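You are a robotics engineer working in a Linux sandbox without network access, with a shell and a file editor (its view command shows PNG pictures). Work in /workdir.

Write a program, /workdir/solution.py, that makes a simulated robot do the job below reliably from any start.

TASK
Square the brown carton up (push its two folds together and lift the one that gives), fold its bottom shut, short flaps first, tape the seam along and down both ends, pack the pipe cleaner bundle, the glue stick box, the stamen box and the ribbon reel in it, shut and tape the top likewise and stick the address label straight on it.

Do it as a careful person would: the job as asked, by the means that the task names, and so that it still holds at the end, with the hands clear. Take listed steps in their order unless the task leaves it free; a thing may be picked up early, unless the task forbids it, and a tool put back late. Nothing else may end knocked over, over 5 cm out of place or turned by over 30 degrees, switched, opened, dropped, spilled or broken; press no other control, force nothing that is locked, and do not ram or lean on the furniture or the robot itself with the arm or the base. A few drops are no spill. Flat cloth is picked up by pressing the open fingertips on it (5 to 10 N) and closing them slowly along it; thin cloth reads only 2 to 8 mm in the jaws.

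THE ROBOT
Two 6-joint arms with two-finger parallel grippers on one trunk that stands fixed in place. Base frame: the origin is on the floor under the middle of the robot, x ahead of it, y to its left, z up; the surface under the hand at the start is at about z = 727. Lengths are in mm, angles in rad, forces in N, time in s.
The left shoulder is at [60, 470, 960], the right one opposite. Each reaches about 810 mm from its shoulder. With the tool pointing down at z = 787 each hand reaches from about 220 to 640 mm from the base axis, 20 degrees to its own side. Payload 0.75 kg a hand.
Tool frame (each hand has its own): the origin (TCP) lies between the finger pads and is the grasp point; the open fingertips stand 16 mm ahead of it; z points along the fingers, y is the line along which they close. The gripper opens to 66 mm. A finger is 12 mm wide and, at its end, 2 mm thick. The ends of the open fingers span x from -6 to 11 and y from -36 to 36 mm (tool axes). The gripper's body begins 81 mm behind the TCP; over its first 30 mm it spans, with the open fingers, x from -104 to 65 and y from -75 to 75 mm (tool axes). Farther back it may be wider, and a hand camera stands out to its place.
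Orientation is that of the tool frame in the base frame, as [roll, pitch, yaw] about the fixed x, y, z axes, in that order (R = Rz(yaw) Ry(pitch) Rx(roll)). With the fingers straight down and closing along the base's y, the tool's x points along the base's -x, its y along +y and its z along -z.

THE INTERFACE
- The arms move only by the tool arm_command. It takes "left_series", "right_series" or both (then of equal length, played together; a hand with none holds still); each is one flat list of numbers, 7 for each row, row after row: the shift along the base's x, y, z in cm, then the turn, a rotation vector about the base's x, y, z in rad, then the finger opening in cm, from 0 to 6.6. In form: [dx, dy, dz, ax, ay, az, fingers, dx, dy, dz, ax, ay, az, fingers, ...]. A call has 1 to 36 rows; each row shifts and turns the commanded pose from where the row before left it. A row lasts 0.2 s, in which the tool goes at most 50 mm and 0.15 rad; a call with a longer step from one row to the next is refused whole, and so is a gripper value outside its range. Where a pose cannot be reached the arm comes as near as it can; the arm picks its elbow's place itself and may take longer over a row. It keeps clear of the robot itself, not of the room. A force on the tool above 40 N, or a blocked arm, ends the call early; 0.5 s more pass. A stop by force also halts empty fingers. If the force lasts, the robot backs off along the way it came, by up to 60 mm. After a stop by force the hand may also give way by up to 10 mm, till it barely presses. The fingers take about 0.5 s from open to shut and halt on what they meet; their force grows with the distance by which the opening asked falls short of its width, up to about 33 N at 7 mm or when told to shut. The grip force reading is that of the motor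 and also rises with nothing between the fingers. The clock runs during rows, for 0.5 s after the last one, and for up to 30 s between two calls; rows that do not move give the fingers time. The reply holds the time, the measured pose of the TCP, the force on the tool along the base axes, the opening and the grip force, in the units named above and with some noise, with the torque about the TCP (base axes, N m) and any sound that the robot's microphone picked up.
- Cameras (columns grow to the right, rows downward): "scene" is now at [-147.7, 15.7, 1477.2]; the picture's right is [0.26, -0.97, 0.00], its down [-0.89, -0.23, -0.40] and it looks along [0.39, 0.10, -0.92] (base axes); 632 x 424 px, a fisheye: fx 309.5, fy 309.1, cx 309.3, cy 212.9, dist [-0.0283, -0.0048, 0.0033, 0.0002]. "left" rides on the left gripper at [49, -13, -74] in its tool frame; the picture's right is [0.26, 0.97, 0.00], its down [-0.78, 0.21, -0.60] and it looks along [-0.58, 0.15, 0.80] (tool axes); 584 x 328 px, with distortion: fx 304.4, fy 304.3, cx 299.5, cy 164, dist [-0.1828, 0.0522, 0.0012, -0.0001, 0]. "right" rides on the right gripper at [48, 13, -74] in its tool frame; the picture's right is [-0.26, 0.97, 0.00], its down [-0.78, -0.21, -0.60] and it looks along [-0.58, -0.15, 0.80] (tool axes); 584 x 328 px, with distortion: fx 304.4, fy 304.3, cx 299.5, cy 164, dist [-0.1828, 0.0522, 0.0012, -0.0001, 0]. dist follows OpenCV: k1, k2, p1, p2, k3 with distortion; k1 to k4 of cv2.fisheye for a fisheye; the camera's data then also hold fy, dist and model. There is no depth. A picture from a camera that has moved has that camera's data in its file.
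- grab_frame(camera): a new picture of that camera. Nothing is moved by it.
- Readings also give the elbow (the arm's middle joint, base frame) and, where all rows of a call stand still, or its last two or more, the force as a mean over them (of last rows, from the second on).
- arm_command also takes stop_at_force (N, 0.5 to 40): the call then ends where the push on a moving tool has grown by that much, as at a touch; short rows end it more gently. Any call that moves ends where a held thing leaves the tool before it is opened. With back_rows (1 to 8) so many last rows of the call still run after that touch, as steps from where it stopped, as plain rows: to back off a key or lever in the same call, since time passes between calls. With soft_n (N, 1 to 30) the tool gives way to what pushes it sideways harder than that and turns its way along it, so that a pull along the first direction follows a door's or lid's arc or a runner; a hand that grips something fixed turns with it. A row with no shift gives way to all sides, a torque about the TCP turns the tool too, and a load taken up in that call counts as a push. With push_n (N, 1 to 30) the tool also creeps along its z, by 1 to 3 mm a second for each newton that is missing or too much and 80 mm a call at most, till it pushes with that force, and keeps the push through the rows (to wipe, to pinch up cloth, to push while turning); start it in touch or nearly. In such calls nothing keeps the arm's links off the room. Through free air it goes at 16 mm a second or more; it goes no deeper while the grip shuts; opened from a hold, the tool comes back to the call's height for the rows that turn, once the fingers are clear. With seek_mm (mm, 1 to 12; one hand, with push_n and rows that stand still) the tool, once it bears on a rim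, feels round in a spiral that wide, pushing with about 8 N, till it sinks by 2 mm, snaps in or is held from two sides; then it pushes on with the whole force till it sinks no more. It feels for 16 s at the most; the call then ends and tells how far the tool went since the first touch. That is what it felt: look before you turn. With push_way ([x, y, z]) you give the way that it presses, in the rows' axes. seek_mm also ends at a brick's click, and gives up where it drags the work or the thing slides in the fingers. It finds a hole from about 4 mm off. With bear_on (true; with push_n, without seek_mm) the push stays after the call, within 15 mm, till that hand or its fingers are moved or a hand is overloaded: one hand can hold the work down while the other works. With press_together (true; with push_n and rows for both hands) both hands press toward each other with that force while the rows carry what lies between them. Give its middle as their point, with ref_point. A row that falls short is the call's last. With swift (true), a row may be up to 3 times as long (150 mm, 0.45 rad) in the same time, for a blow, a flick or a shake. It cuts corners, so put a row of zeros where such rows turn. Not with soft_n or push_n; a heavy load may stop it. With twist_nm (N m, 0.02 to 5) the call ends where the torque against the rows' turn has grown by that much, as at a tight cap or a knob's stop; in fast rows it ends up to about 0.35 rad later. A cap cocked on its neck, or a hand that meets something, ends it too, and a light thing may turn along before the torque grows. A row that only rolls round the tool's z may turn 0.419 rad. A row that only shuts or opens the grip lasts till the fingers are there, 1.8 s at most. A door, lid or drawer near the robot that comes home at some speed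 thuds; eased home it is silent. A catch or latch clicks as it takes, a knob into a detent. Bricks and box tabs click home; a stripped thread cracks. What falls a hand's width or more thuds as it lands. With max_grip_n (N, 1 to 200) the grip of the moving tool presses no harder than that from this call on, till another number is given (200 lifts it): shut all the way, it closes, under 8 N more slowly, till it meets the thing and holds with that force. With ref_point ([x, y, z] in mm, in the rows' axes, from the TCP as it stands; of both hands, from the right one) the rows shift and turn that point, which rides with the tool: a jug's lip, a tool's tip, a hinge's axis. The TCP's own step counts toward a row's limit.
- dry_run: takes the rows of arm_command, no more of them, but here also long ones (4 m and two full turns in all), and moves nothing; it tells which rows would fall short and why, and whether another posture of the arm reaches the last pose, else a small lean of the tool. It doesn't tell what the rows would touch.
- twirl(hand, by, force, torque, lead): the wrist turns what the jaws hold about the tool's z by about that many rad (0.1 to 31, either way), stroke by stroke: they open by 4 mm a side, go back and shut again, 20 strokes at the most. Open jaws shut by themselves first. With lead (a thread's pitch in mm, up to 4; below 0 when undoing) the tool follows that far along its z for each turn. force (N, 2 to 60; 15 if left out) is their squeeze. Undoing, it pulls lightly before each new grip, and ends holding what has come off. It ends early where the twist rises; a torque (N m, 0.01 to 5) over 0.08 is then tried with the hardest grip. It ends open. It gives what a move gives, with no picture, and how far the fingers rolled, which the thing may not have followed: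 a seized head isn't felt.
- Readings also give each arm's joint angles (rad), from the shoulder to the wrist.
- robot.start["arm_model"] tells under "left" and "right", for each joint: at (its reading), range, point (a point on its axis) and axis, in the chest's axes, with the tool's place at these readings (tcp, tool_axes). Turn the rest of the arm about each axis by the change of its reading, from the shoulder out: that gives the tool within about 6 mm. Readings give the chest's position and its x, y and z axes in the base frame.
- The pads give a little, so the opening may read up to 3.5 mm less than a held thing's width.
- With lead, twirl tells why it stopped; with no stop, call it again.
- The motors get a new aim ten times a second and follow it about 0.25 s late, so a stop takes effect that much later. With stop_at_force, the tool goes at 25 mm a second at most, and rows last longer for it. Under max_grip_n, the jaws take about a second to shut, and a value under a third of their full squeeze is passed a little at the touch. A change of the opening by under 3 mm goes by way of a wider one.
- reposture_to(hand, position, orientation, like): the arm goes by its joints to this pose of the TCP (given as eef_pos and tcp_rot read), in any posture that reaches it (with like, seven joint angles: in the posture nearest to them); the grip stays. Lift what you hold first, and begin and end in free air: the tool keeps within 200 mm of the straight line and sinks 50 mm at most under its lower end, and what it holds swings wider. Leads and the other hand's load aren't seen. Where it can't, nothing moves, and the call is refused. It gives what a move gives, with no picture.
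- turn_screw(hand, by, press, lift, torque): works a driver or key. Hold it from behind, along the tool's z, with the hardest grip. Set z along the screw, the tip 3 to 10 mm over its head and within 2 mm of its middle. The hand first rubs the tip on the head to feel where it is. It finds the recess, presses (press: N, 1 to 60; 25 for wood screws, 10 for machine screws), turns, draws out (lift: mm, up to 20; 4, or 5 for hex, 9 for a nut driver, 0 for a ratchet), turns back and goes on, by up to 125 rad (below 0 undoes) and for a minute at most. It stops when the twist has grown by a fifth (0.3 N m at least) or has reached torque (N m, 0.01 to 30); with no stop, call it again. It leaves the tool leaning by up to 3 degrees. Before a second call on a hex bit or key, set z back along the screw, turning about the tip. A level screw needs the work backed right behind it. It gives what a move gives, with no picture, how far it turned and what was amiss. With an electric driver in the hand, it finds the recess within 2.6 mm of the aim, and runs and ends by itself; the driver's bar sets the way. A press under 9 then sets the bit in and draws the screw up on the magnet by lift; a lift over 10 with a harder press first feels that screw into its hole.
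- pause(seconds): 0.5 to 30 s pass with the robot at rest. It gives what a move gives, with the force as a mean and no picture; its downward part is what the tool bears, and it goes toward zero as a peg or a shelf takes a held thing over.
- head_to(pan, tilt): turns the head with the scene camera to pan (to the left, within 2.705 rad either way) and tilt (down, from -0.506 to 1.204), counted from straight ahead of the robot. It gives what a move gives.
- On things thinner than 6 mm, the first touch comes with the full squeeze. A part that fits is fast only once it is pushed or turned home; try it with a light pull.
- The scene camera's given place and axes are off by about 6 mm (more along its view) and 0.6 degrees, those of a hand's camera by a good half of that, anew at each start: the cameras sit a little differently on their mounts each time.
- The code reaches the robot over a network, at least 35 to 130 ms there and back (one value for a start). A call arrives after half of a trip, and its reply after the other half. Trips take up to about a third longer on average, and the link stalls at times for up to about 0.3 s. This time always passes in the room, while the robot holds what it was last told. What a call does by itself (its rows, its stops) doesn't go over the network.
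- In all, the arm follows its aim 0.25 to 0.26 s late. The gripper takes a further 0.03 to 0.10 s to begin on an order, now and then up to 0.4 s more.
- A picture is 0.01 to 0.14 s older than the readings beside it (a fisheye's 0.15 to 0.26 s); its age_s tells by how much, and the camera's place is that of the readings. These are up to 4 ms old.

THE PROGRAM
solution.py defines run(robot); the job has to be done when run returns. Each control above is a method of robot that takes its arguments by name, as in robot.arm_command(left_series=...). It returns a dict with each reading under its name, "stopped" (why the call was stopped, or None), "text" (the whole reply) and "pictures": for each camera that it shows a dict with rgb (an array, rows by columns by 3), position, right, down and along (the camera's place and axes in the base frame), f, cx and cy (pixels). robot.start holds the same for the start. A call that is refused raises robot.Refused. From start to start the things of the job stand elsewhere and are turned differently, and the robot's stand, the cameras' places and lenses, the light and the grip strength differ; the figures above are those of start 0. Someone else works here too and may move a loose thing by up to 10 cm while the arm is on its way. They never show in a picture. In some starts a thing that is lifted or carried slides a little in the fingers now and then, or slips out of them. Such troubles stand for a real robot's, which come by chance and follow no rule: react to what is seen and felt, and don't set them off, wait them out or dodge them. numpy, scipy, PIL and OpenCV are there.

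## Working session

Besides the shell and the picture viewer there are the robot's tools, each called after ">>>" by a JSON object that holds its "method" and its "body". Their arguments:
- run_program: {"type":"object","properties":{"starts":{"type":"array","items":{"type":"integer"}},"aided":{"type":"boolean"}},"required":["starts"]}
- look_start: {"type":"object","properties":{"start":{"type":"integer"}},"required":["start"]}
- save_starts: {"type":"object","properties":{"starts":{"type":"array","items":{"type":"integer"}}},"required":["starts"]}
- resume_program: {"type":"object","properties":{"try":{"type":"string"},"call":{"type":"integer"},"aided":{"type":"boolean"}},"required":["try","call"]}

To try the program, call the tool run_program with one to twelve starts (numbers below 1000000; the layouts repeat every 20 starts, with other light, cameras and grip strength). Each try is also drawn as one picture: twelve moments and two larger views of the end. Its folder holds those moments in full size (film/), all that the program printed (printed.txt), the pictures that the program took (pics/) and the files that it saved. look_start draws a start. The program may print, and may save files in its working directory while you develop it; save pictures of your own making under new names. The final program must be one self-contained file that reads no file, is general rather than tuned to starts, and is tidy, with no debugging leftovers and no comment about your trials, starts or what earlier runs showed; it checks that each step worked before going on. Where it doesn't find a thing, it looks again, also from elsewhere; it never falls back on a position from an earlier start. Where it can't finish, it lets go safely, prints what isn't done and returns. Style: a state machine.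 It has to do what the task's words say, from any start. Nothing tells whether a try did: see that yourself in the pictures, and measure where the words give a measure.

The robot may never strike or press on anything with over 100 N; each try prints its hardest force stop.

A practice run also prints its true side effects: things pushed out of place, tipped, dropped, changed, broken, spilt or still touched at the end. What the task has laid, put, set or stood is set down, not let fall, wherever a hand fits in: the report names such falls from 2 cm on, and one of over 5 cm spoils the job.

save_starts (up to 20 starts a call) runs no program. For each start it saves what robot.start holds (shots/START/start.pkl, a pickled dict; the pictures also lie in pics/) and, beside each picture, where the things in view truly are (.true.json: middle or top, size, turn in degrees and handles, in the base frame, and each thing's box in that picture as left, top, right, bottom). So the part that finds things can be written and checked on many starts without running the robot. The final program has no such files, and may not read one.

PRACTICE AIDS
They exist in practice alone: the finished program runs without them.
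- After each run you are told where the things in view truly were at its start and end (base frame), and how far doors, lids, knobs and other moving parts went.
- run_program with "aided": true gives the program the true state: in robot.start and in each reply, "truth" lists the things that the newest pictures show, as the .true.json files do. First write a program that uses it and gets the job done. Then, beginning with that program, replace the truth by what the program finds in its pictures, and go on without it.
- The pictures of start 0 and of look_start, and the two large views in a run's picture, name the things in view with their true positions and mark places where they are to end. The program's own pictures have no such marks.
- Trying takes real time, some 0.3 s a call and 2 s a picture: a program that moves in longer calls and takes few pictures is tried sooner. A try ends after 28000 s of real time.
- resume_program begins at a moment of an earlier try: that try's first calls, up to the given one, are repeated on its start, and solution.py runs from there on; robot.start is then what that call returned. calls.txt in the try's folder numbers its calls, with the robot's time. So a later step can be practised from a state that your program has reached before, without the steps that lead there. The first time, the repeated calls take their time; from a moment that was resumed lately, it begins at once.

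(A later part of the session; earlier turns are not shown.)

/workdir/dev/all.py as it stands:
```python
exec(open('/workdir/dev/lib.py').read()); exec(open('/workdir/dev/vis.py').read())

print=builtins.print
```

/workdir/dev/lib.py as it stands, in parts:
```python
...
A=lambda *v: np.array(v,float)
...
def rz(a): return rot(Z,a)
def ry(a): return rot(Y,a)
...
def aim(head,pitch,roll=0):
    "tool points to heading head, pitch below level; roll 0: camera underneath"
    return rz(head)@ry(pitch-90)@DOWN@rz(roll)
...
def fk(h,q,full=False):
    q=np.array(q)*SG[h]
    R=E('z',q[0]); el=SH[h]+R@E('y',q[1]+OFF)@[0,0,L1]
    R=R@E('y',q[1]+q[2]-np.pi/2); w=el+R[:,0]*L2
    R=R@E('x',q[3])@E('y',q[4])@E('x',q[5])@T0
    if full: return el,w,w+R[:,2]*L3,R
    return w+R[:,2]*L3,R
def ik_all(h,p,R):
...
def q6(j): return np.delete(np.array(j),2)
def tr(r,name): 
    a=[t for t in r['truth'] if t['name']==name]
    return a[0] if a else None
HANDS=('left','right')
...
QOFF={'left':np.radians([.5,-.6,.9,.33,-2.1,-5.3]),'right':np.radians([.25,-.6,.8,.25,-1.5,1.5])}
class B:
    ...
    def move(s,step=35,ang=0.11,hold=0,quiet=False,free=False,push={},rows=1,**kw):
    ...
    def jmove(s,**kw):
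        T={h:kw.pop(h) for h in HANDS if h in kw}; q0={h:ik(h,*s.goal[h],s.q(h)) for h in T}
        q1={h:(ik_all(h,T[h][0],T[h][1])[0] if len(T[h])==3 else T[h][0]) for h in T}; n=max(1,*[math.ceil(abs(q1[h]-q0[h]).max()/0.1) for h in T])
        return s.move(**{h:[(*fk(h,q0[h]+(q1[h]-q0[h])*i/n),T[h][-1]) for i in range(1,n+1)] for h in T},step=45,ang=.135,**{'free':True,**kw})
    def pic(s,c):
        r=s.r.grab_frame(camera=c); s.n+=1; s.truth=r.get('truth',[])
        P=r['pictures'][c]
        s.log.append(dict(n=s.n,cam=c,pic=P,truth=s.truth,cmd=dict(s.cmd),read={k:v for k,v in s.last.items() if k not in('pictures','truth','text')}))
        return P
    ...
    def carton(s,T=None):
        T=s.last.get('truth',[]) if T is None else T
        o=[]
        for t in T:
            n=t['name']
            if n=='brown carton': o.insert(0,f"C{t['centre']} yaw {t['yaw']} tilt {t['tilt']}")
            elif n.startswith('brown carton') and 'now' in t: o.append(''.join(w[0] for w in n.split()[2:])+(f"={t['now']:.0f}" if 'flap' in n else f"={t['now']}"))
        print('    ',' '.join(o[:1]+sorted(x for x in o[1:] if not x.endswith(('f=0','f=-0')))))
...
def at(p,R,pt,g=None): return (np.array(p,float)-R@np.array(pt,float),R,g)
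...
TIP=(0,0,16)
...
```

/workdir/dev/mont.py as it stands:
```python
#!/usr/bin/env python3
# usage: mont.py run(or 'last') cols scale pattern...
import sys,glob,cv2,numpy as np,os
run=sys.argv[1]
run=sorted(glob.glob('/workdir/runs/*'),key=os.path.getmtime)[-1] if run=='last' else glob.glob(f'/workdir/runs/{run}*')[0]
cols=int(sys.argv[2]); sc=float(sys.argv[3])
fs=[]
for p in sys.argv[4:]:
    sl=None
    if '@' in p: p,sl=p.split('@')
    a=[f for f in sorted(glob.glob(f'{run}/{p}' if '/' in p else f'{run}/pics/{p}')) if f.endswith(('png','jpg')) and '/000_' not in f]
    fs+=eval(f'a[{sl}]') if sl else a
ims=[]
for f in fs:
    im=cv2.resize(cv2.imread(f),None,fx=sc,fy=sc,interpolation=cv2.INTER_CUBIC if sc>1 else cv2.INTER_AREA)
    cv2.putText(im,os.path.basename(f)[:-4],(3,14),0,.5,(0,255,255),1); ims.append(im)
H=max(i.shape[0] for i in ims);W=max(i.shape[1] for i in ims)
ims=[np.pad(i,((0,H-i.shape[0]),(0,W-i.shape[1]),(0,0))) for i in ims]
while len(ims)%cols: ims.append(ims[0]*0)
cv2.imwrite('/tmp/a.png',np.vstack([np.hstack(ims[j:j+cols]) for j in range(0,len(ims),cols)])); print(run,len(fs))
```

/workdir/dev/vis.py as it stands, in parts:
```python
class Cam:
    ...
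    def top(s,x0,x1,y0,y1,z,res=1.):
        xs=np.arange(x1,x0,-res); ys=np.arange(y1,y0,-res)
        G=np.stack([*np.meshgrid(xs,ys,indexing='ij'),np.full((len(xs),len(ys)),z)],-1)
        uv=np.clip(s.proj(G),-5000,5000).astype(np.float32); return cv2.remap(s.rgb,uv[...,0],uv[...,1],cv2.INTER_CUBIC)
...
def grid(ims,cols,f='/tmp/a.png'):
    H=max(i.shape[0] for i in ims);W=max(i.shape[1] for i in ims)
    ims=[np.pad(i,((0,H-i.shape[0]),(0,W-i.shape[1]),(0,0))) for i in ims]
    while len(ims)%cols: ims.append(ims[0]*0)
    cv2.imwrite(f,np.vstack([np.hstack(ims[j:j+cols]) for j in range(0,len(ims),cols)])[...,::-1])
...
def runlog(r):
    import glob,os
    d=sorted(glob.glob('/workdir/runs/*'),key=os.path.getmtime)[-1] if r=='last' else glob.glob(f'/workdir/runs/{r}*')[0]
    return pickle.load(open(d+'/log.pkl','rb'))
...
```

>>> {"method": "resume_program", "body": {"try": "019_start16", "call": 33, "aided": true}}

```text
start 16: the program ran to its end; ended at 101 s after 26 calls; force stops 0; side effects: none; picture: runs/021_start16/film.png
truly, at the start (base frame, mm): brown carton middle [433.0, -105.0, 729.0], turned -90.0 degrees; pipe cleaner bundle middle [383.0, 82.0, 737.0], turned 0.0 degrees; brown carton inside top [388.0, -105.0, 805.0], turned -90.0 degrees; glue stick box middle [363.0, 155.0, 734.0], turned -2.0 degrees; stamen box middle [376.0, 247.0, 739.0], turned -163.0 degrees; ribbon reel middle [488.0, 140.0, 737.0], turned 92.0 degrees; address label middle [556.0, 145.0, 800.0], turned -90.0 degrees; brown carton front bottom flap middle [344.0, -105.0, 729.0], turned to 0.0 degrees (shut 90.0, open 0.0); brown carton back bottom flap middle [344.0, -255.0, 738.0], turned to 0.0 degrees (shut 90.0, open 0.0);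 brown carton left bottom flap middle [348.0, -75.0, 735.0], turned to 0.0 degrees (shut 90.0, open 0.0); brown carton back wall middle [433.0, -255.0, 738.0], turned to 178.0 degrees (shut 90.0, open 0.0); brown carton left wall middle [433.0, -75.0, 735.0], turned to 2.0 degrees (shut 90.0, open 0.0); brown carton front top flap middle [522.0, -105.0, 729.0], turned to 0.0 degrees (shut 90.0, open 0.0); brown carton back top flap middle [522.0, -255.0, 738.0], turned to 0.0 degrees (shut 90.0, open 0.0); brown carton left top flap middle [518.0, -75.0, 735.0], turned to 0.0 degrees (shut 90.0, open 0.0); label feeder middle [594.0, 145.0, 762.0], turned -90.0 degrees
truly, at the end (base frame, mm): brown carton middle [322.0, -62.0, 853.0], turned -112.0 degrees; pipe cleaner bundle middle [383.0, 83.0, 737.0], turned 0.0 degrees; brown carton inside top [393.0, -92.0, 898.0], turned -112.0 degrees; glue stick box middle [363.0, 155.0, 734.0], turned -2.0 degrees; stamen box middle [376.0, 247.0, 739.0], turned -163.0 degrees; ribbon reel middle [488.0, 140.0, 737.0], turned 92.0 degrees; address label middle [556.0, 145.0, 800.0], turned -90.0 degrees; brown carton front bottom flap middle [322.0, -63.0, 942.0], turned to 0.7 degrees (shut 90.0, open 0.0); blue tape gun middle [462.0, -511.0, 754.0], turned 9.0 degrees; brown carton left bottom flap middle [418.0, -28.0, 914.0], turned to 68.8 degrees (shut 90.0, open 0.0); brown carton left wall middle [433.0, 4.0, 853.0], turned to 87.5 degrees (shut 90.0, open 0.0); brown carton back bottom flap middle [461.0, -127.0, 942.0], turned to 0.4 degrees (shut 90.0, open 0.0); brown carton right bottom flap middle [366.0, -161.0, 914.0], turned to 69.5 degrees (shut 90.0, open 0.0); brown carton back wall middle [461.0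, -127.0, 853.0], turned to 92.5 degrees (shut 90.0, open 0.0); brown carton front top flap middle [323.0, -63.0, 765.0], turned to 1.3 degrees (shut 90.0, open 0.0); brown carton left top flap middle [433.0, 4.0, 769.0], turned to 0.0 degrees (shut 90.0, open 0.0)
truly, parts that move: brown carton front bottom flap turns from 90 (shut) to 0 (open) degrees: 0 at the start, 0 to 7.8 on the way, 0.7 at the end; brown carton back bottom flap turns from 90 (shut) to 0 (open) degrees: 0 at the start, 0 to 7.7 on the way, 0.4 at the end; brown carton left bottom flap turns from 90 (shut) to 0 (open) degrees: 0 at the start, 0 to 129.9 on the way, 68.8 at the end; brown carton back wall turns from 90 (shut) to 0 (open) degrees: 178 at the start, 89.2 to 178 on the way, 92.5 at the end; brown carton left wall turns from 90 (shut) to 0 (open) degrees: 2 at the start, 2 to 90.8 on the way, 87.5 at the end; brown carton front top flap turns from 90 (shut) to 0 (open) degrees: 0 at the start, 0 to 2.7 on the way, 1.3 at the end; brown carton back top flap turns from 90 (shut) to 0 (open) degrees: 0 at the start, -1.3 to 1.2 on the way, 0.7 at the end; brown carton left top flap turns from 90 (shut) to 0 (open) degrees: 0 at the start, 0 to 0 on the way, 0 at the end
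```

```bash
cd /workdir && dev/pr; tail -1 runs/021*/calls.txt; python3 dev/mont.py last 3 0.9 '*@1:7'
```

```text
#3 63s l [395.9 -14.9 952.5] e [5.8 4.2 4.1] [ 0.1 -0.2  0.6] F [-3  7  3] w 0.0
#3 63s r [ 388.7 -205.   948.9] e [ 1.7 -4.1  0.5] [-0.1  0.1 -0.8] F [ 0 -5  0] w 0.0
40     C[316.0, -106.0, 853.0] yaw -91.0 tilt 90 bw=90.2 lbf=33 lw=89.8 rbf=31 rw=89.8
#4 65s l [392.2 -41.4 923.4] e [2.5 1.3 8.2] [-0.3 -0.3  0.1] F [-4  3  4] w 0.0
#4 65s r [ 386.8 -178.1  915.6] e [-0.5 -0.8  0.3] [-0.  -0.  -0.6] F [-3 -3  4] w 0.0
90     C[313.0, -106.0, 853.0] yaw -91.0 tilt 90 bw=90.5 ftf=2 lbf=80 lw=89.5 rbf=89 rw=89.5
#5 66s l [390.5 -37.9 897.6] e [0.8 1.7 6.2] [-0.1 -0.1 -0. ] F [-2  2  4] w 0.0
#5 66s r [ 387.5 -180.6  892.7] e [ 0.2 -0.3  1.4] [ 0.4 -0.  -0.6] F [-3 -1  4] w 0.0
120     C[313.0, -105.0, 853.0] yaw -91.0 tilt 90 bw=90.6 ftf=2 lbf=113 lw=89.4 rbf=120 rw=89.4
#6 67s l [391.1 -31.9 887. ] e [1.2 1.6 5.8] [ 0.  -0.4 -0.2] F [-3  3  2] w 0.0
#6 67s r [ 388.5 -184.1  886.2] e [1.3 2.4 5. ] [ 0.8 -0.5 -0.7] F [-4  0  9] w 0.0
135     C[314.0, -105.0, 853.0] yaw -91.0 tilt 90 bw=90.8 ftf=2 lbf=130 lw=89.2 rbf=130 rw=89.2
#7 68s l [389.4 -31.4 886.3] e [-0.5 -2.2  9.5] [-0.6 -0.3  0. ] F [  5 -11   3] w 0.0
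#7 68s r [ 388.  -183.9  885.9] e [0.9 7.  9.1] [ 0.9 -0.5 -0.7] F [ 2  5 17] w 0.0
142     C[313.0, -105.0, 853.0] yaw -91.0 tilt 90 bw=91.1 ftf=2 lbf=130 lw=88.9 rbf=130 rw=88.9
     C[313.0, -106.0, 853.0] yaw -91.0 tilt 90 bw=90.9 ftf=2 lbf=69 lw=89.1 rbf=70 rw=89.1
#11 76s l [ 295.1 -119.2  969.1] e [-44.3 -19.2   8.1] [-0.7  0.1 -4.7] F [-17   8   8] w 0.0
#11 76s r [ 459.2 -139.1  960. ] e [ 21.  -16.3   2.1] [ 0.3 -0.8 -3.8] F [23  2  1] w 0.0
40     C[297.0, -123.0, 853.0] yaw -89.0 tilt 90 bbf=8 bw=90.1 fbf=8 ftf=1 lbf=69 lw=89.9 rbf=70 rw=89.9
   TEXT ['stopped in row 5 (left hand): the arm was blocked (hand on something outside); the commanded pose is now the measured one']
#12 78s l [ 282.4 -136.4  962.8] e [-76.8 -36.   28.4] [-2.4 -0.9 -8.1] F [0 0 0] w 0.0
#12 78s r [ 454.1 -144.2  951.2] e [ 35.7 -21.8  19.9] [ 1.8 -2.2 -5.8] F [-1 -1  1] w 0.0
75     C[289.0, -136.0, 853.0] yaw -86.0 tilt 90 bbf=7 btf=-1 bw=89.9 fbf=5 ftf=3 lbf=69 lw=90.1 rbf=70 rw=90.1
   TEXT ['stopped in row 13 (left hand): the arm was blocked (hand on something outside); the commanded pose is now the measured one']
#13 82s l [ 279.2 -138.4  953.6] e [-82.9 -38.   33.4] [-2.5 -1.3 -8.8] F [0 1 0] w 0.0
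#13 82s r [ 456.2 -145.7  935. ] e [ 40.7 -23.4  17.8] [ 0.8  0.7 -8. ] F [0 0 1] w 0.0
90     C[288.0, -135.0, 853.0] yaw -87.0 tilt 90 bbf=6 btf=-1 bw=89.9 fbf=5 ftf=2 lbf=69 lw=90.1 rbf=70 rw=90.1
     C[322.0, -62.0, 853.0] yaw -112.0 tilt 90 btf=1 bw=92.5 fbf=1 ftf=1 lbf=69 lw=87.5 rbf=70 rw=87.5
     C[322.0, -62.0, 853.0] yaw -112.0 tilt 90 bw=92.5 fbf=1 ftf=1 lbf=69 lw=87.5 rbf=70
59 100.9 s grab_frame
/workdir/runs/021_start16 6
```

View /tmp/a.png

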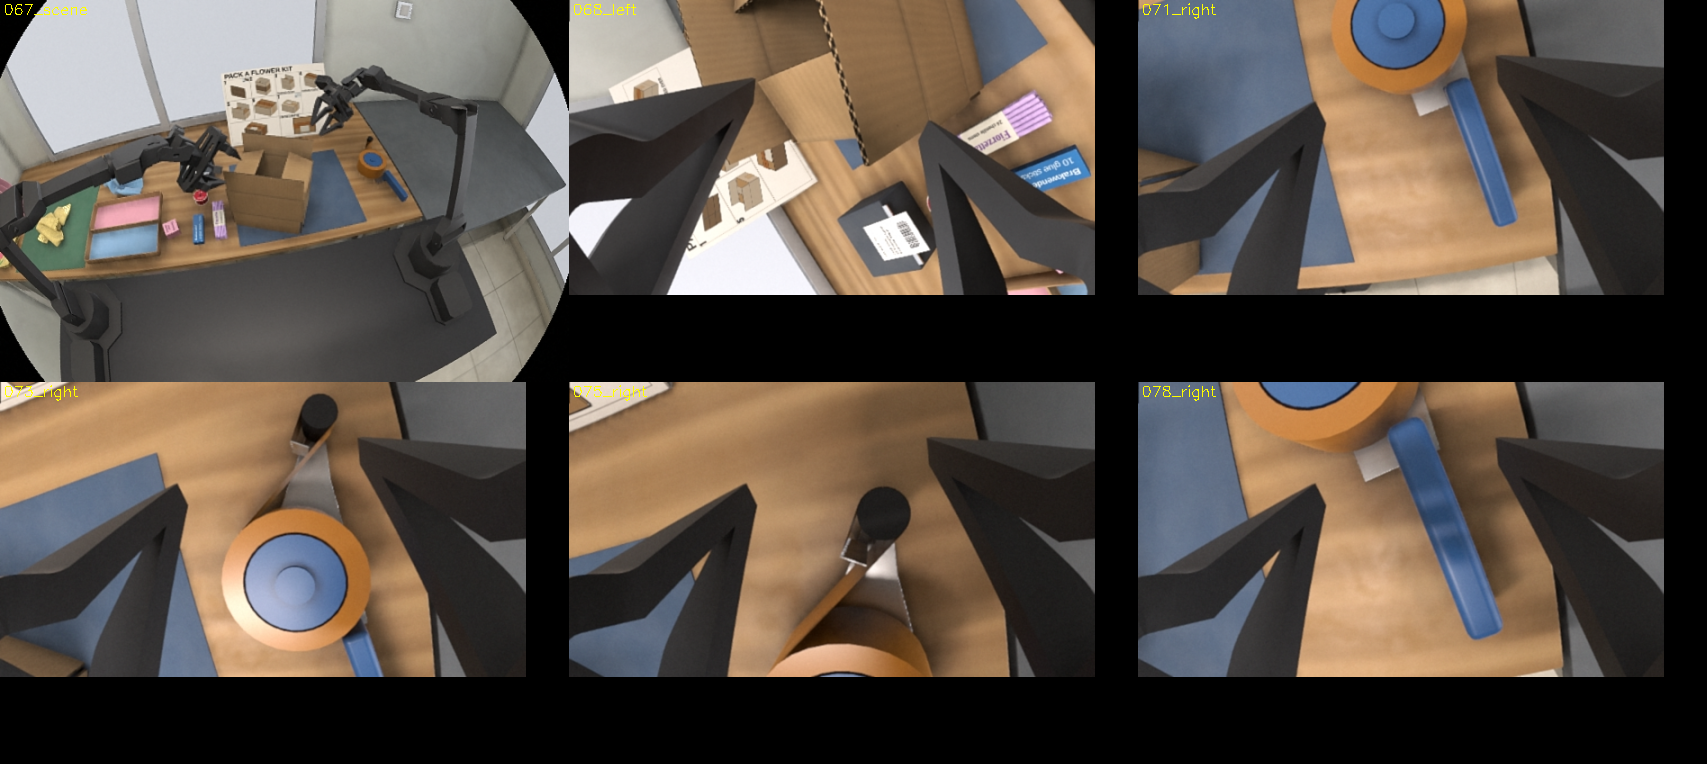

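```bash
cd /workdir && cp dev/e2.py dev/ok_short.py
grep -n . runs/021*/calls.txt | sed -n 38,45p; cat > /tmp/g.py <<'E'
exec(open('/workdir/dev/all.py').read())
L=[l for l in runlog('021') if l['cam']=='right']; ims=[]
for l in L:
    c=Cam(l['pic']); q=q6(l['read']['right_joint angles']); p0,R0=fk('right',q); p,R=fk('right',q+QOFF['right'])
    c.p=p+R@R0.T@(c.p-p0); c.R=R@R0.T@c.R
    im=c.top(290,640,-590,-430,782,.4).copy()
    for x in range(300,640,20):
        for y in range(-580,-430,20): cv2.circle(im,(int((-430-y)/.4),int((640-x)/.4)),3 if x%100==0 and y%100==0 else 1,(0,255,0),-1)
    ims.append(im); print(c.p,tr(l,'blue tape gun'))
grid(ims,4)
E
python3 /tmp/g.py
```

```text
38:38 66.0 s arm_command
39:39 66.9 s arm_command
40:40 67.7 s arm_command
41:41 71.2 s arm_command
42:42 73.7 s arm_command
43:43 74.7 s arm_command
44:44 76.5 s arm_command
45:45 78.3 s arm_command
[ 426.7 -511.2  996.5] {'name': 'blue tape gun', 'centre': [462.0, -511.0, 754.0], 'size': [307.0, 125.0, 58.0], 'yaw': 9.0, 'tilt': 0, 'foot_top_z': [725.0, 783.0], 'handles': [[373.0, -543.0, 754.0]]}
[ 564.2 -512.8  971.8] {'name': 'blue tape gun', 'centre': [462.0, -511.0, 754.0], 'size': [307.0, 125.0, 58.0], 'yaw': 9.0, 'tilt': 0, 'foot_top_z': [725.0, 783.0], 'handles': [[373.0, -543.0, 754.0]]}
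[ 626.6 -532.6  909.4] {'name': 'blue tape gun', 'centre': [462.0, -511.0, 754.0], 'size': [307.0, 125.0, 58.0], 'yaw': 9.0, 'tilt': 0, 'foot_top_z': [725.0, 783.0], 'handles': [[373.0, -543.0, 754.0]]}
[ 405.  -543.1  919.2] {'name': 'blue tape gun', 'centre': [462.0, -511.0, 754.0], 'size': [307.0, 125.0, 58.0], 'yaw': 9.0, 'tilt': 0, 'foot_top_z': [725.0, 783.0], 'handles': [[373.0, -543.0, 754.0]]}
```

View /tmp/a.png

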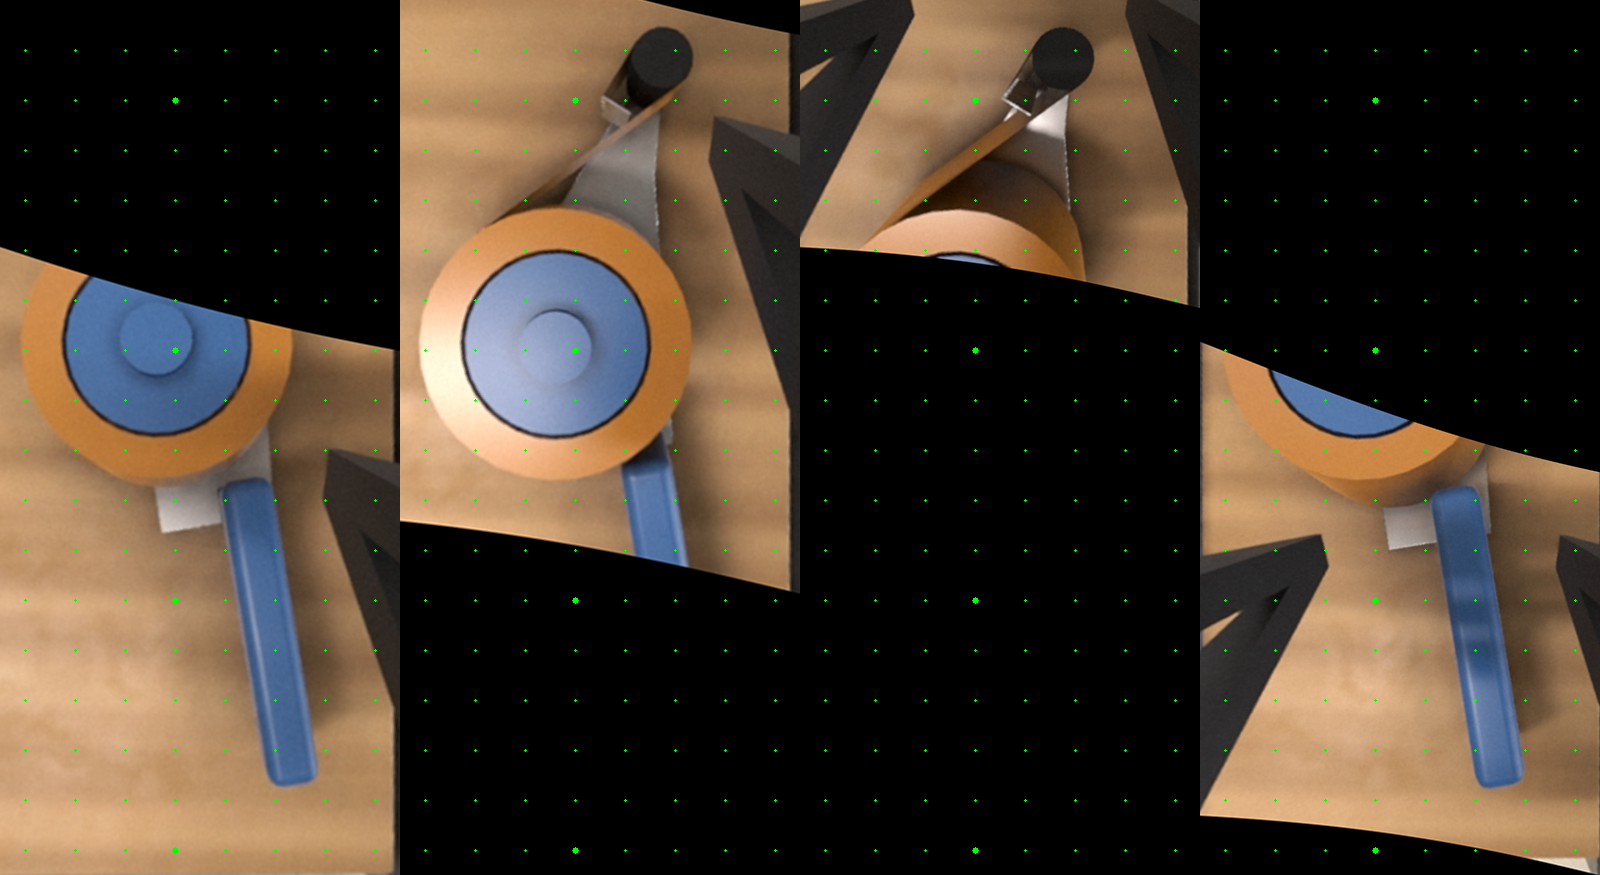

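```bash
cd /workdir
cat > dev/e2.py <<'E'
def main(b):
    b.grip={h:0 for h in HANDS}
    c=A(389.7,-108,904); M=rz(-1)
    P=lambda *v:c+M@A(*v)
    RH=M@aim(90,63,90); s=np.sign(RH[2,1]); print('bracket toward',-RH[:,0])
    side=np.sign(-RH[0,0])
    hold=lambda y,z:at(P(-6*side,y,z),RH,(0,35*s,16),66)
    def lf(h,a,y,r=60,o=4):
        s=-1 if h=='left' else 1; t=math.radians(a)
        return at(P(s*(76.7-r*math.sin(t)+o*math.cos(t)),y,r*math.cos(t)+o*math.sin(t)),M@(aim(-58,50,-90) if s<0 else aim(115,35,90)),TIP,0)
    b.move(right=[hold(0,125),hold(50,110)],left=[lf('left',0,100,100,25),lf('left',0,30,60,25)],quiet=True,free=True)
    b.move(right=[hold(50,32),hold(48,-10)],step=12,push={'right':-1.5*Z}); b.carton()
    b.pic('scene')
    b.move(left=[lf('left',a,30) for a in(0,20,40)],step=8,push={'left':A(1.5,0,-1.3)}); b.carton()
    b.move(right=hold(48,45),left=lf('left',55,30),step=12,push={'right':0*Z}); b.carton()
    b.move(right=[hold(40,110),hold(-30,130)],left=[lf('left',a,30) for a in(72,90)],step=20,push={'left':A(0,0,-4)}); b.carton()
    b.move(right=[lf('right',0,-30,110,25),lf('right',0,-30,60,20)],quiet=True)
    for a,F in(([0,20,40],A(-1.7,0,-1.5)),([60,75,90],A(0,0,-3))):
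        b.move(right=[lf('right',x,-30) for x in a],step=8,push={'right':F}); b.carton()
    b.pic('scene')
    b.move(**{h:[lf(h,x,y) for x in(75,60,45,30)] for h,y in(('left',30),('right',-30))},step=10,push={h:0*Z for h in HANDS},quiet=True)
    b.move(**{h:(b.goal[h][0]+A(0,s*120,40),None,0) for h,s in(('left',1),('right',-1))},quiet=True); b.carton()
    b.pic('scene')
E
cat dev/lib.py dev/e2.py > solution.py; python3 - <<'E'
exec(open('/workdir/dev/all.py').read())
for r in(90,-90):
    R=aim(90,63,r); print(r,'bracket',-R[:,0],[np.degrees(q).round() for q in ik_all('right',A(390,-100,900),R)])
E
```

```text
90 bracket [ 1. -0.  0.] [array([40., 22., 96., 28., 48., 24.]), array([  40.,   22.,   96., -152.,  -48., -156.])]
-90 bracket [-1.  0.  0.] [array([  40.,   22.,   96.,   28.,   48., -156.]), array([  40.,   22.,   96., -152.,  -48.,   24.])]
```

```bash
cd /workdir && python3 - <<'E'
s=open('dev/e2.py').read()
s=s.replace("aim(90,63,90)","aim(90,67,-90)").replace("hold(48,-10)","hold(44,-4)").replace("hold(48,45)","hold(44,45)")
s=s.replace("    b.move(right=[hold(0,125)","    b.jmove(right=hold(-60,150),quiet=True)\n    b.move(right=[hold(0,135)").replace("hold(50,110)","hold(50,115)").replace("hold(40,110),hold(-30,130)","hold(40,115),hold(-30,140)")
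s=s.replace("b.move(right=[lf('right',0,-30,110,25),lf(","b.jmove(right=lf('right',0,-30,140,25),quiet=True); b.move(right=[lf(")
open('dev/e2.py','w').write(s)
E
cat dev/lib.py dev/e2.py > solution.py; python3 dev/mock.py 019
```

```text
mock ok
```

>>> {"method": "resume_program", "body": {"try": "021_start16", "call": 41, "aided": true}}

```text
start 16: the program ran to its end; ended at 107 s after 16 calls; force stops 1, the hardest at 49 N; side effects: none; picture: runs/022_start16/film.png
truly, at the start (base frame, mm): brown carton middle [433.0, -105.0, 729.0], turned -90.0 degrees; pipe cleaner bundle middle [383.0, 82.0, 737.0], turned 0.0 degrees; brown carton inside top [388.0, -105.0, 805.0], turned -90.0 degrees; glue stick box middle [363.0, 155.0, 734.0], turned -2.0 degrees; stamen box middle [376.0, 247.0, 739.0], turned -163.0 degrees; ribbon reel middle [488.0, 140.0, 737.0], turned 92.0 degrees; address label middle [556.0, 145.0, 800.0], turned -90.0 degrees; brown carton front bottom flap middle [344.0, -105.0, 729.0], turned to 0.0 degrees (shut 90.0, open 0.0); brown carton back bottom flap middle [344.0, -255.0, 738.0], turned to 0.0 degrees (shut 90.0, open 0.0); brown carton left bottom flap middle [348.0, -75.0, 735.0], turned to 0.0 degrees (shut 90.0, open 0.0); brown carton back wall middle [433.0, -255.0, 738.0], turned to 178.0 degrees (shut 90.0, open 0.0); brown carton left wall middle [433.0, -75.0, 735.0], turned to 2.0 degrees (shut 90.0, open 0.0); brown carton front top flap middle [522.0, -105.0, 729.0], turned to 0.0 degrees (shut 90.0, open 0.0); brown carton back top flap middle [522.0, -255.0, 738.0], turned to 0.0 degrees (shut 90.0, open 0.0); brown carton left top flap middle [518.0, -75.0, 735.0], turned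 to 0.0 degrees (shut 90.0, open 0.0); label feeder middle [594.0, 145.0, 762.0], turned -90.0 degrees
truly, at the end (base frame, mm): brown carton middle [382.0, -99.0, 853.0], turned -126.0 degrees; pipe cleaner bundle middle [383.0, 83.0, 737.0], turned 0.0 degrees; glue stick box middle [363.0, 155.0, 734.0], turned -2.0 degrees; stamen box middle [376.0, 247.0, 739.0], turned -163.0 degrees; ribbon reel middle [488.0, 140.0, 737.0], turned 92.0 degrees; brown carton back bottom flap middle [503.0, -194.0, 942.0], turned to 0.1 degrees (shut 90.0, open 0.0); brown carton right bottom flap middle [402.0, -205.0, 914.0], turned to 69.6 degrees (shut 90.0, open 0.0); brown carton front bottom flap middle [383.0, -100.0, 942.0], turned to 1.2 degrees (shut 90.0, open 0.0); brown carton right wall middle [380.0, -233.0, 853.0], turned to 87.6 degrees (shut 90.0, open 0.0); brown carton back wall middle [503.0, -194.0, 853.0], turned to 92.4 degrees (shut 90.0, open 0.0); brown carton left bottom flap middle [484.0, -88.0, 914.0], turned to 68.9 degrees (shut 90.0, open 0.0); brown carton right top flap middle [380.0, -233.0, 769.0], turned to -0.0 degrees (shut 90.0, open 0.0); brown carton back top flap middle [502.0, -194.0, 765.0], turned to 1.8 degrees (shut 90.0, open 0.0); brown carton left wall middle [506.0, -60.0, 853.0], turned to 87.6 degrees (shut 90.0, open 0.0); brown carton front top flap middle [383.0, -99.0, 765.0], turned to 0.5 degrees (shut 90.0, open 0.0); brown carton left top flap middle [506.0, -60.0, 769.0], turned to 0.0 degrees (shut 90.0, open 0.0)
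truly, parts that move: brown carton front bottom flap turns from 90 (shut) to 0 (open) degrees: 0 at the start, 0 to 4.7 on the way, 1.2 at the end; brown carton back bottom flap turns from 90 (shut) to 0 (open) degrees: 0 at the start, 0 to 7.6 on the way, 0.1 at the end; brown carton left bottom flap turns from 90 (shut) to 0 (open) degrees: 0 at the start, 0 to 129.9 on the way, 68.9 at the end; brown carton back wall turns from 90 (shut) to 0 (open) degrees: 178 at the start, 89.2 to 178 on the way, 92.4 at the end; brown carton left wall turns from 90 (shut) to 0 (open) degrees: 2 at the start, 2 to 90.8 on the way, 87.6 at the end; brown carton front top flap turns from 90 (shut) to 0 (open) degrees: 0 at the start, 0 to 2.4 on the way, 0.5 at the end; brown carton back top flap turns from 90 (shut) to 0 (open) degrees: 0 at the start, -1.8 to 2.6 on the way, 1.8 at the end; brown carton left top flap turns from 90 (shut) to 0 (open) degrees: 0 at the start, 0 to 0 on the way, 0 at the end
```

```bash
cd /workdir && dev/pr; tail -1 runs/022*/calls.txt; python3 dev/mont.py last 3 1 '*@-3:'
```

```text
bracket toward [-1.  0.  0.]
#4 86s r [394.7 -99.5 904.6] e [-1.1  3.1  3.5] [ 0.5 -0.2  0.1] F [1 3 5] w 65.5
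     C[311.0, -114.0, 853.0] yaw -91.0 tilt 90 bw=91.0 ftf=2 lbf=88 lw=89.0 rbf=94 rw=89.0
#6 88s l [344.5 -68.4 965.4] e [0.8 0.1 0.6] [ 0.2 -0.1 -0.2] F [-3  4  2] w 0.0
     C[343.0, -118.0, 853.0] yaw -101.0 tilt 90 btf=1 bw=90.9 fbf=5 lbf=90 lw=89.1 rbf=91 rw=89.1
#7 90s l [363.7 -62.8 952.9] e [ 8.6  5.9 -1. ] [ 0.5 -0.2  0.8] F [-3  6  0] w 0.0
#7 90s r [ 398.3 -103.6  948.6] e [ 2.5 -1.  -1.4] [-0.3  0.1 -0.2] F [ 0  0 -3] w 66.1
     C[360.0, -117.0, 853.0] yaw -106.0 tilt 90 btf=1 bw=90.9 fbf=2 lbf=69 lw=89.1 rbf=70 rw=89.1
#8 92s l [367.5 -63.9 911.8] e [-0.7  5.  -8.5] [1.6 0.4 0. ] F [0 0 2] w 0.0
#8 92s r [ 396.5 -176.2 1045.8] e [2.  0.4 0.7] [-0.1 -0.6 -0. ] F [5 3 0] w 66.1
     C[365.0, -116.0, 853.0] yaw -107.0 tilt 90 btf=2 bw=91.1 fbf=2 lbf=69 lw=88.9 rbf=70 rw=88.9
#11 101s r [ 438.9 -152.3  975.6] e [ 3.2 -1.6 13.9] [ 1.5 -2.   0.3] F [ 9  0 10] w 0.0
     C[357.0, -110.0, 853.0] yaw -114.0 tilt 90 bbf=8 btf=-2 bw=90.1 fbf=2 ftf=2 lbf=69 lw=89.9 rbf=70 rw=89.9
   TEXT ['stopped in row 7 (right hand): the force on the tool passed its limit at 49 N (the readings are from after the stop); the commanded pose is now the measured one']
#12 103s r [ 431.3 -152.9  976.5] e [20.1 -2.6 59.3] [ 4.4 -6.7 -0.6] F [-2  0  1] w 0.0
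     C[354.0, -99.0, 853.0] yaw -120.0 tilt 90 bbf=3 bw=90.0 fbf=1 ftf=1 lbf=69 lw=90.0 rbf=70 rw=90.0
     C[382.0, -99.0, 853.0] yaw -126.0 tilt 90 btf=2 bw=92.4 fbf=1 lbf=69 lw=87.6 rbf=70 rw=87.6
57 107.4 s grab_frame
/workdir/runs/022_start16 3
```

```bash
cd /workdir
cat > dev/e2.py <<'E'
def main(b):
    b.grip={h:0 for h in HANDS}
    c=A(389.7,-108,904); M=rz(-1)
    P=lambda *v:c+M@A(*v)
    RH=M@aim(90,67,-90); s=np.sign(RH[2,1])
    hold=lambda y,z:at(P(6,y,z),RH,(0,35*s,16),66)
    def gf(h,a,y,g,r=60):
        s=-1 if h=='left' else 1; Q=ry(-s*a)
        return at(P(s*76.7,-s*y,0)+M@Q@A(0,0,r),M@Q@(aim(-90,12,0) if s<0 else aim(90,12,180)),TIP,g)
    def lf(h,a,y,r=55,o=4):
        s=-1 if h=='left' else 1; t=math.radians(a)
        return at(P(s*(76.7-r*math.sin(t)+o*math.cos(t)),y,r*math.cos(t)+o*math.sin(t)),M@(aim(-80,42,-90) if s<0 else aim(100,42,90)),TIP,0)
    b.jmove(right=hold(-60,150),left=gf('left',0,135,50),quiet=True)
    b.move(right=[hold(0,135),hold(50,115)],left=[gf('left',0,100,50),gf('left',0,70,50)],quiet=True,free=True)
    b.move(left=gf('left',0,70,0),hold=3); b.carton()
    b.move(right=[hold(50,32),hold(44,-6)],step=12,push={'right':-2*Z}); b.carton()
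    b.move(left=[gf('left',a,70,0) for a in(20,40)],step=8,push={'left':-1*Z}); b.carton()
    b.pic('scene')
    b.move(right=[hold(44,45),hold(30,100),hold(-60,140)],step=25,push={'right':0*Z},quiet=True); b.carton()
    b.move(left=[gf('left',a,70,0) for a in(60,78)],step=8); b.carton()
    b.move(left=[gf('left',a,70,0) for a in(60,38)],step=12,push={'left':0*Z},quiet=True); b.carton()
    b.jmove(right=gf('right',0,150,50),quiet=True)
    b.move(right=gf('right',0,70,50),quiet=True); b.move(right=gf('right',0,70,0),hold=3); b.carton()
    b.move(right=[gf('right',a,70,0) for a in(20,40,60,78)],step=8,push={'right':-1*Z}); b.carton()
    b.move(right=[gf('right',a,70,0) for a in(60,38)],step=12,push={'right':0*Z},quiet=True)
    b.move(**{h:gf(h,38,70,20) for h in HANDS},hold=2,quiet=True)
    b.move(**{h:gf(h,38,140,20) for h in HANDS},quiet=True); b.carton()
    b.move(**{h:[lf(h,20,s*100,95),lf(h,15,0,60)] for h,s in(('left',1),('right',-1))},quiet=True)
    b.move(**{h:[lf(h,x,0) for x in(30,45,60,75,90)] for h in HANDS},step=8,push={h:-5*Z for h in HANDS}); b.carton()
    b.pic('scene')
    b.move(**{h:[lf(h,x,0) for x in(75,60,45,30)] for h in HANDS},step=10,push={h:0*Z for h in HANDS},quiet=True)
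    b.move(**{h:(b.goal[h][0]+A(0,s*120,40),None,66) for h,s in(('left',1),('right',-1))},quiet=True); b.carton()
    b.pic('scene')
E
cat dev/lib.py dev/e2.py > solution.py; python3 dev/mock.py 019
```

```text
mock ok
```

>>> {"method": "resume_program", "body": {"try": "021_start16", "call": 41, "aided": true}}

```text
start 16: the program ran to its end; ended at 124 s after 23 calls; force stops 0; side effects: none; picture: runs/023_start16/film.png
truly, at the start (base frame, mm): brown carton middle [433.0, -105.0, 729.0], turned -90.0 degrees; pipe cleaner bundle middle [383.0, 82.0, 737.0], turned 0.0 degrees; brown carton inside top [388.0, -105.0, 805.0], turned -90.0 degrees; glue stick box middle [363.0, 155.0, 734.0], turned -2.0 degrees; stamen box middle [376.0, 247.0, 739.0], turned -163.0 degrees; ribbon reel middle [488.0, 140.0, 737.0], turned 92.0 degrees; address label middle [556.0, 145.0, 800.0], turned -90.0 degrees; brown carton front bottom flap middle [344.0, -105.0, 729.0], turned to 0.0 degrees (shut 90.0, open 0.0); brown carton back bottom flap middle [344.0, -255.0, 738.0], turned to 0.0 degrees (shut 90.0, open 0.0); brown carton left bottom flap middle [348.0, -75.0, 735.0], turned to 0.0 degrees (shut 90.0, open 0.0); brown carton back wall middle [433.0, -255.0, 738.0], turned to 178.0 degrees (shut 90.0, open 0.0); brown carton left wall middle [433.0, -75.0, 735.0], turned to 2.0 degrees (shut 90.0, open 0.0); brown carton front top flap middle [522.0, -105.0, 729.0], turned to 0.0 degrees (shut 90.0, open 0.0); brown carton back top flap middle [522.0, -255.0, 738.0], turned to 0.0 degrees (shut 90.0, open 0.0); brown carton left top flap middle [518.0, -75.0, 735.0], turned to 0.0 degrees (shut 90.0, open 0.0); label feeder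 middle [594.0, 145.0, 762.0], turned -90.0 degrees
truly, at the end (base frame, mm): brown carton middle [311.0, -110.0, 853.0], turned -94.0 degrees; pipe cleaner bundle middle [383.0, 83.0, 737.0], turned 0.0 degrees; brown carton inside top [387.0, -116.0, 898.0], turned -94.0 degrees; glue stick box middle [363.0, 155.0, 734.0], turned -2.0 degrees; stamen box middle [376.0, 247.0, 739.0], turned -163.0 degrees; ribbon reel middle [488.0, 140.0, 737.0], turned 92.0 degrees; address label middle [556.0, 145.0, 800.0], turned -90.0 degrees; brown carton right bottom flap middle [383.0, -186.0, 902.0], turned to 87.6 degrees (shut 90.0, open 0.0); brown carton left bottom flap middle [392.0, -49.0, 902.0], turned to 87.5 degrees (shut 90.0, open 0.0); brown carton back bottom flap middle [437.0, -122.0, 931.0], turned to 44.7 degrees (shut 90.0, open 0.0); brown carton front bottom flap middle [337.0, -112.0, 931.0], turned to 44.5 degrees (shut 90.0, open 0.0); brown carton right wall middle [379.0, -224.0, 853.0], turned to 88.8 degrees (shut 90.0, open 0.0); brown carton left wall middle [395.0, -11.0, 853.0], turned to 88.8 degrees (shut 90.0, open 0.0); brown carton back wall middle [464.0, -124.0, 853.0], turned to 91.2 degrees (shut 90.0, open 0.0); brown carton right top flap middle [379.0, -224.0, 769.0], turned to -0.0 degrees (shut 90.0, open 0.0); brown carton left top flap middle [395.0, -11.0, 769.0], turned to 0.0 degrees (shut 90.0, open 0.0)
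truly, parts that move: brown carton front bottom flap turns from 90 (shut) to 0 (open) degrees: 0 at the start, -0.9 to 90.1 on the way, 44.5 at the end; brown carton back bottom flap turns from 90 (shut) to 0 (open) degrees: 0 at the start, -0.6 to 90.1 on the way, 44.7 at the end; brown carton left bottom flap turns from 90 (shut) to 0 (open) degrees: 0 at the start, 0 to 91.1 on the way, 87.5 at the end; brown carton back wall turns from 90 (shut) to 0 (open) degrees: 178 at the start, 90.9 to 178 on the way, 91.2 at the end; brown carton left wall turns from 90 (shut) to 0 (open) degrees: 2 at the start, 2 to 89.1 on the way, 88.8 at the end; brown carton front top flap turns from 90 (shut) to 0 (open) degrees: 0 at the start, 0 to 1.6 on the way, 0.8 at the end; brown carton back top flap turns from 90 (shut) to 0 (open) degrees: 0 at the start, 0 to 2.6 on the way, 0.9 at the end; brown carton left top flap turns from 90 (shut) to 0 (open) degrees: 0 at the start, 0 to 0 on the way, 0 at the end
```

```bash
cd /workdir; dev/pr; tail -1 $(ls -dt runs/* | head -1)/calls.txt; python3 dev/mont.py last 3 1 '*@-3:'
```

```text
#4 83s l [315.3 -21.3 969.8] e [ 0.8 -0.3  2.4] [-0.2  0.3  0.5] F [-4  4  4] w 2.3
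     C[317.0, -107.0, 853.0] yaw -90.0 tilt 90 bw=91.4 ftf=1 lbf=69 lw=88.6 rbf=70 rw=88.6
#5 86s r [394.  -96.7 902.7] e [-1.8  5.9  3.7] [ 0.8 -0.1  0.3] F [1 3 7] w 65.7
     C[314.0, -108.0, 853.0] yaw -91.0 tilt 90 bbf=-1 btf=1 bw=92.6 fbf=-1 ftf=2 lbf=90 lw=87.4 rbf=96 rw=87.4
#6 88s l [354. -25. 958.] e [-1.2 -3.3  5.4] [-0.7 -1.9 -0.5] F [-3  0  3] w 2.5
     C[314.0, -108.0, 853.0] yaw -91.0 tilt 90 bbf=-1 btf=1 bw=92.6 fbf=36 ftf=2 lbf=91 lw=87.4 rbf=97 rw=87.4
     C[313.0, -108.0, 854.0] yaw -91.0 tilt 90 bbf=-1 bw=92.6 fbf=36 ftf=2 lbf=88 lw=87.4 rbf=82 rw=87.4
#9 93s l [378.7 -22.4 921.8] e [ 2.3 -0.3  4.6] [-0.4 -1.2  0.1] F [-1  1  5] w 2.3
     C[313.0, -105.0, 855.0] yaw -91.0 tilt 90 bbf=-1 bw=92.6 fbf=75 ftf=2 lbf=89 lw=87.4 rbf=88 rw=87.4
     C[313.0, -106.0, 853.0] yaw -91.0 tilt 90 bbf=-1 bw=92.6 fbf=38 ftf=2 lbf=88 lw=87.4 rbf=82 rw=87.4
#13 106s r [ 465.5 -194.   967.3] e [ 0.6  1.  -0.1] [-0.3 -0.1 -0. ] F [-2 -1  0] w 2.3
     C[313.0, -105.0, 854.0] yaw -91.0 tilt 90 bw=92.5 fbf=37 ftf=2 lbf=88 lw=87.5 rbf=82 rw=87.5
#14 109s r [ 404.8 -193.   923.1] e [1.8 0.9 6. ] [ 1.3  2.9 -0.6] F [ 0 -2 12] w 2.9
     C[312.0, -105.0, 854.0] yaw -92.0 tilt 90 bbf=72 btf=3 bw=91.7 fbf=36 lbf=88 lw=88.3 rbf=89 rw=88.3
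     C[311.0, -105.0, 853.0] yaw -92.0 tilt 90 bbf=35 btf=1 bw=91.6 fbf=36 lbf=87 lw=88.4 rbf=87 rw=88.4
#19 120s l [365.  -95.4 916.9] e [-1.1  0.5 -1.8] [ 0.3  0.5 -0.4] F [0 2 8] w 0.0
#19 120s r [ 414.7 -120.1  917.4] e [ 1.5 -0.  -1.3] [ 0.1 -0.2 -0.6] F [1 0 7] w 0.0
     C[310.0, -105.0, 853.0] yaw -92.0 tilt 90 bbf=90 btf=1 bw=91.3 fbf=90 lbf=90 lw=88.7 rbf=90 rw=88.7
     C[311.0, -110.0, 853.0] yaw -94.0 tilt 90 bbf=45 bw=91.2 fbf=44 lbf=88 lw=88.8 rbf=88 rw=88.8
64 123.6 s grab_frame
/workdir/runs/023_start16 3
```

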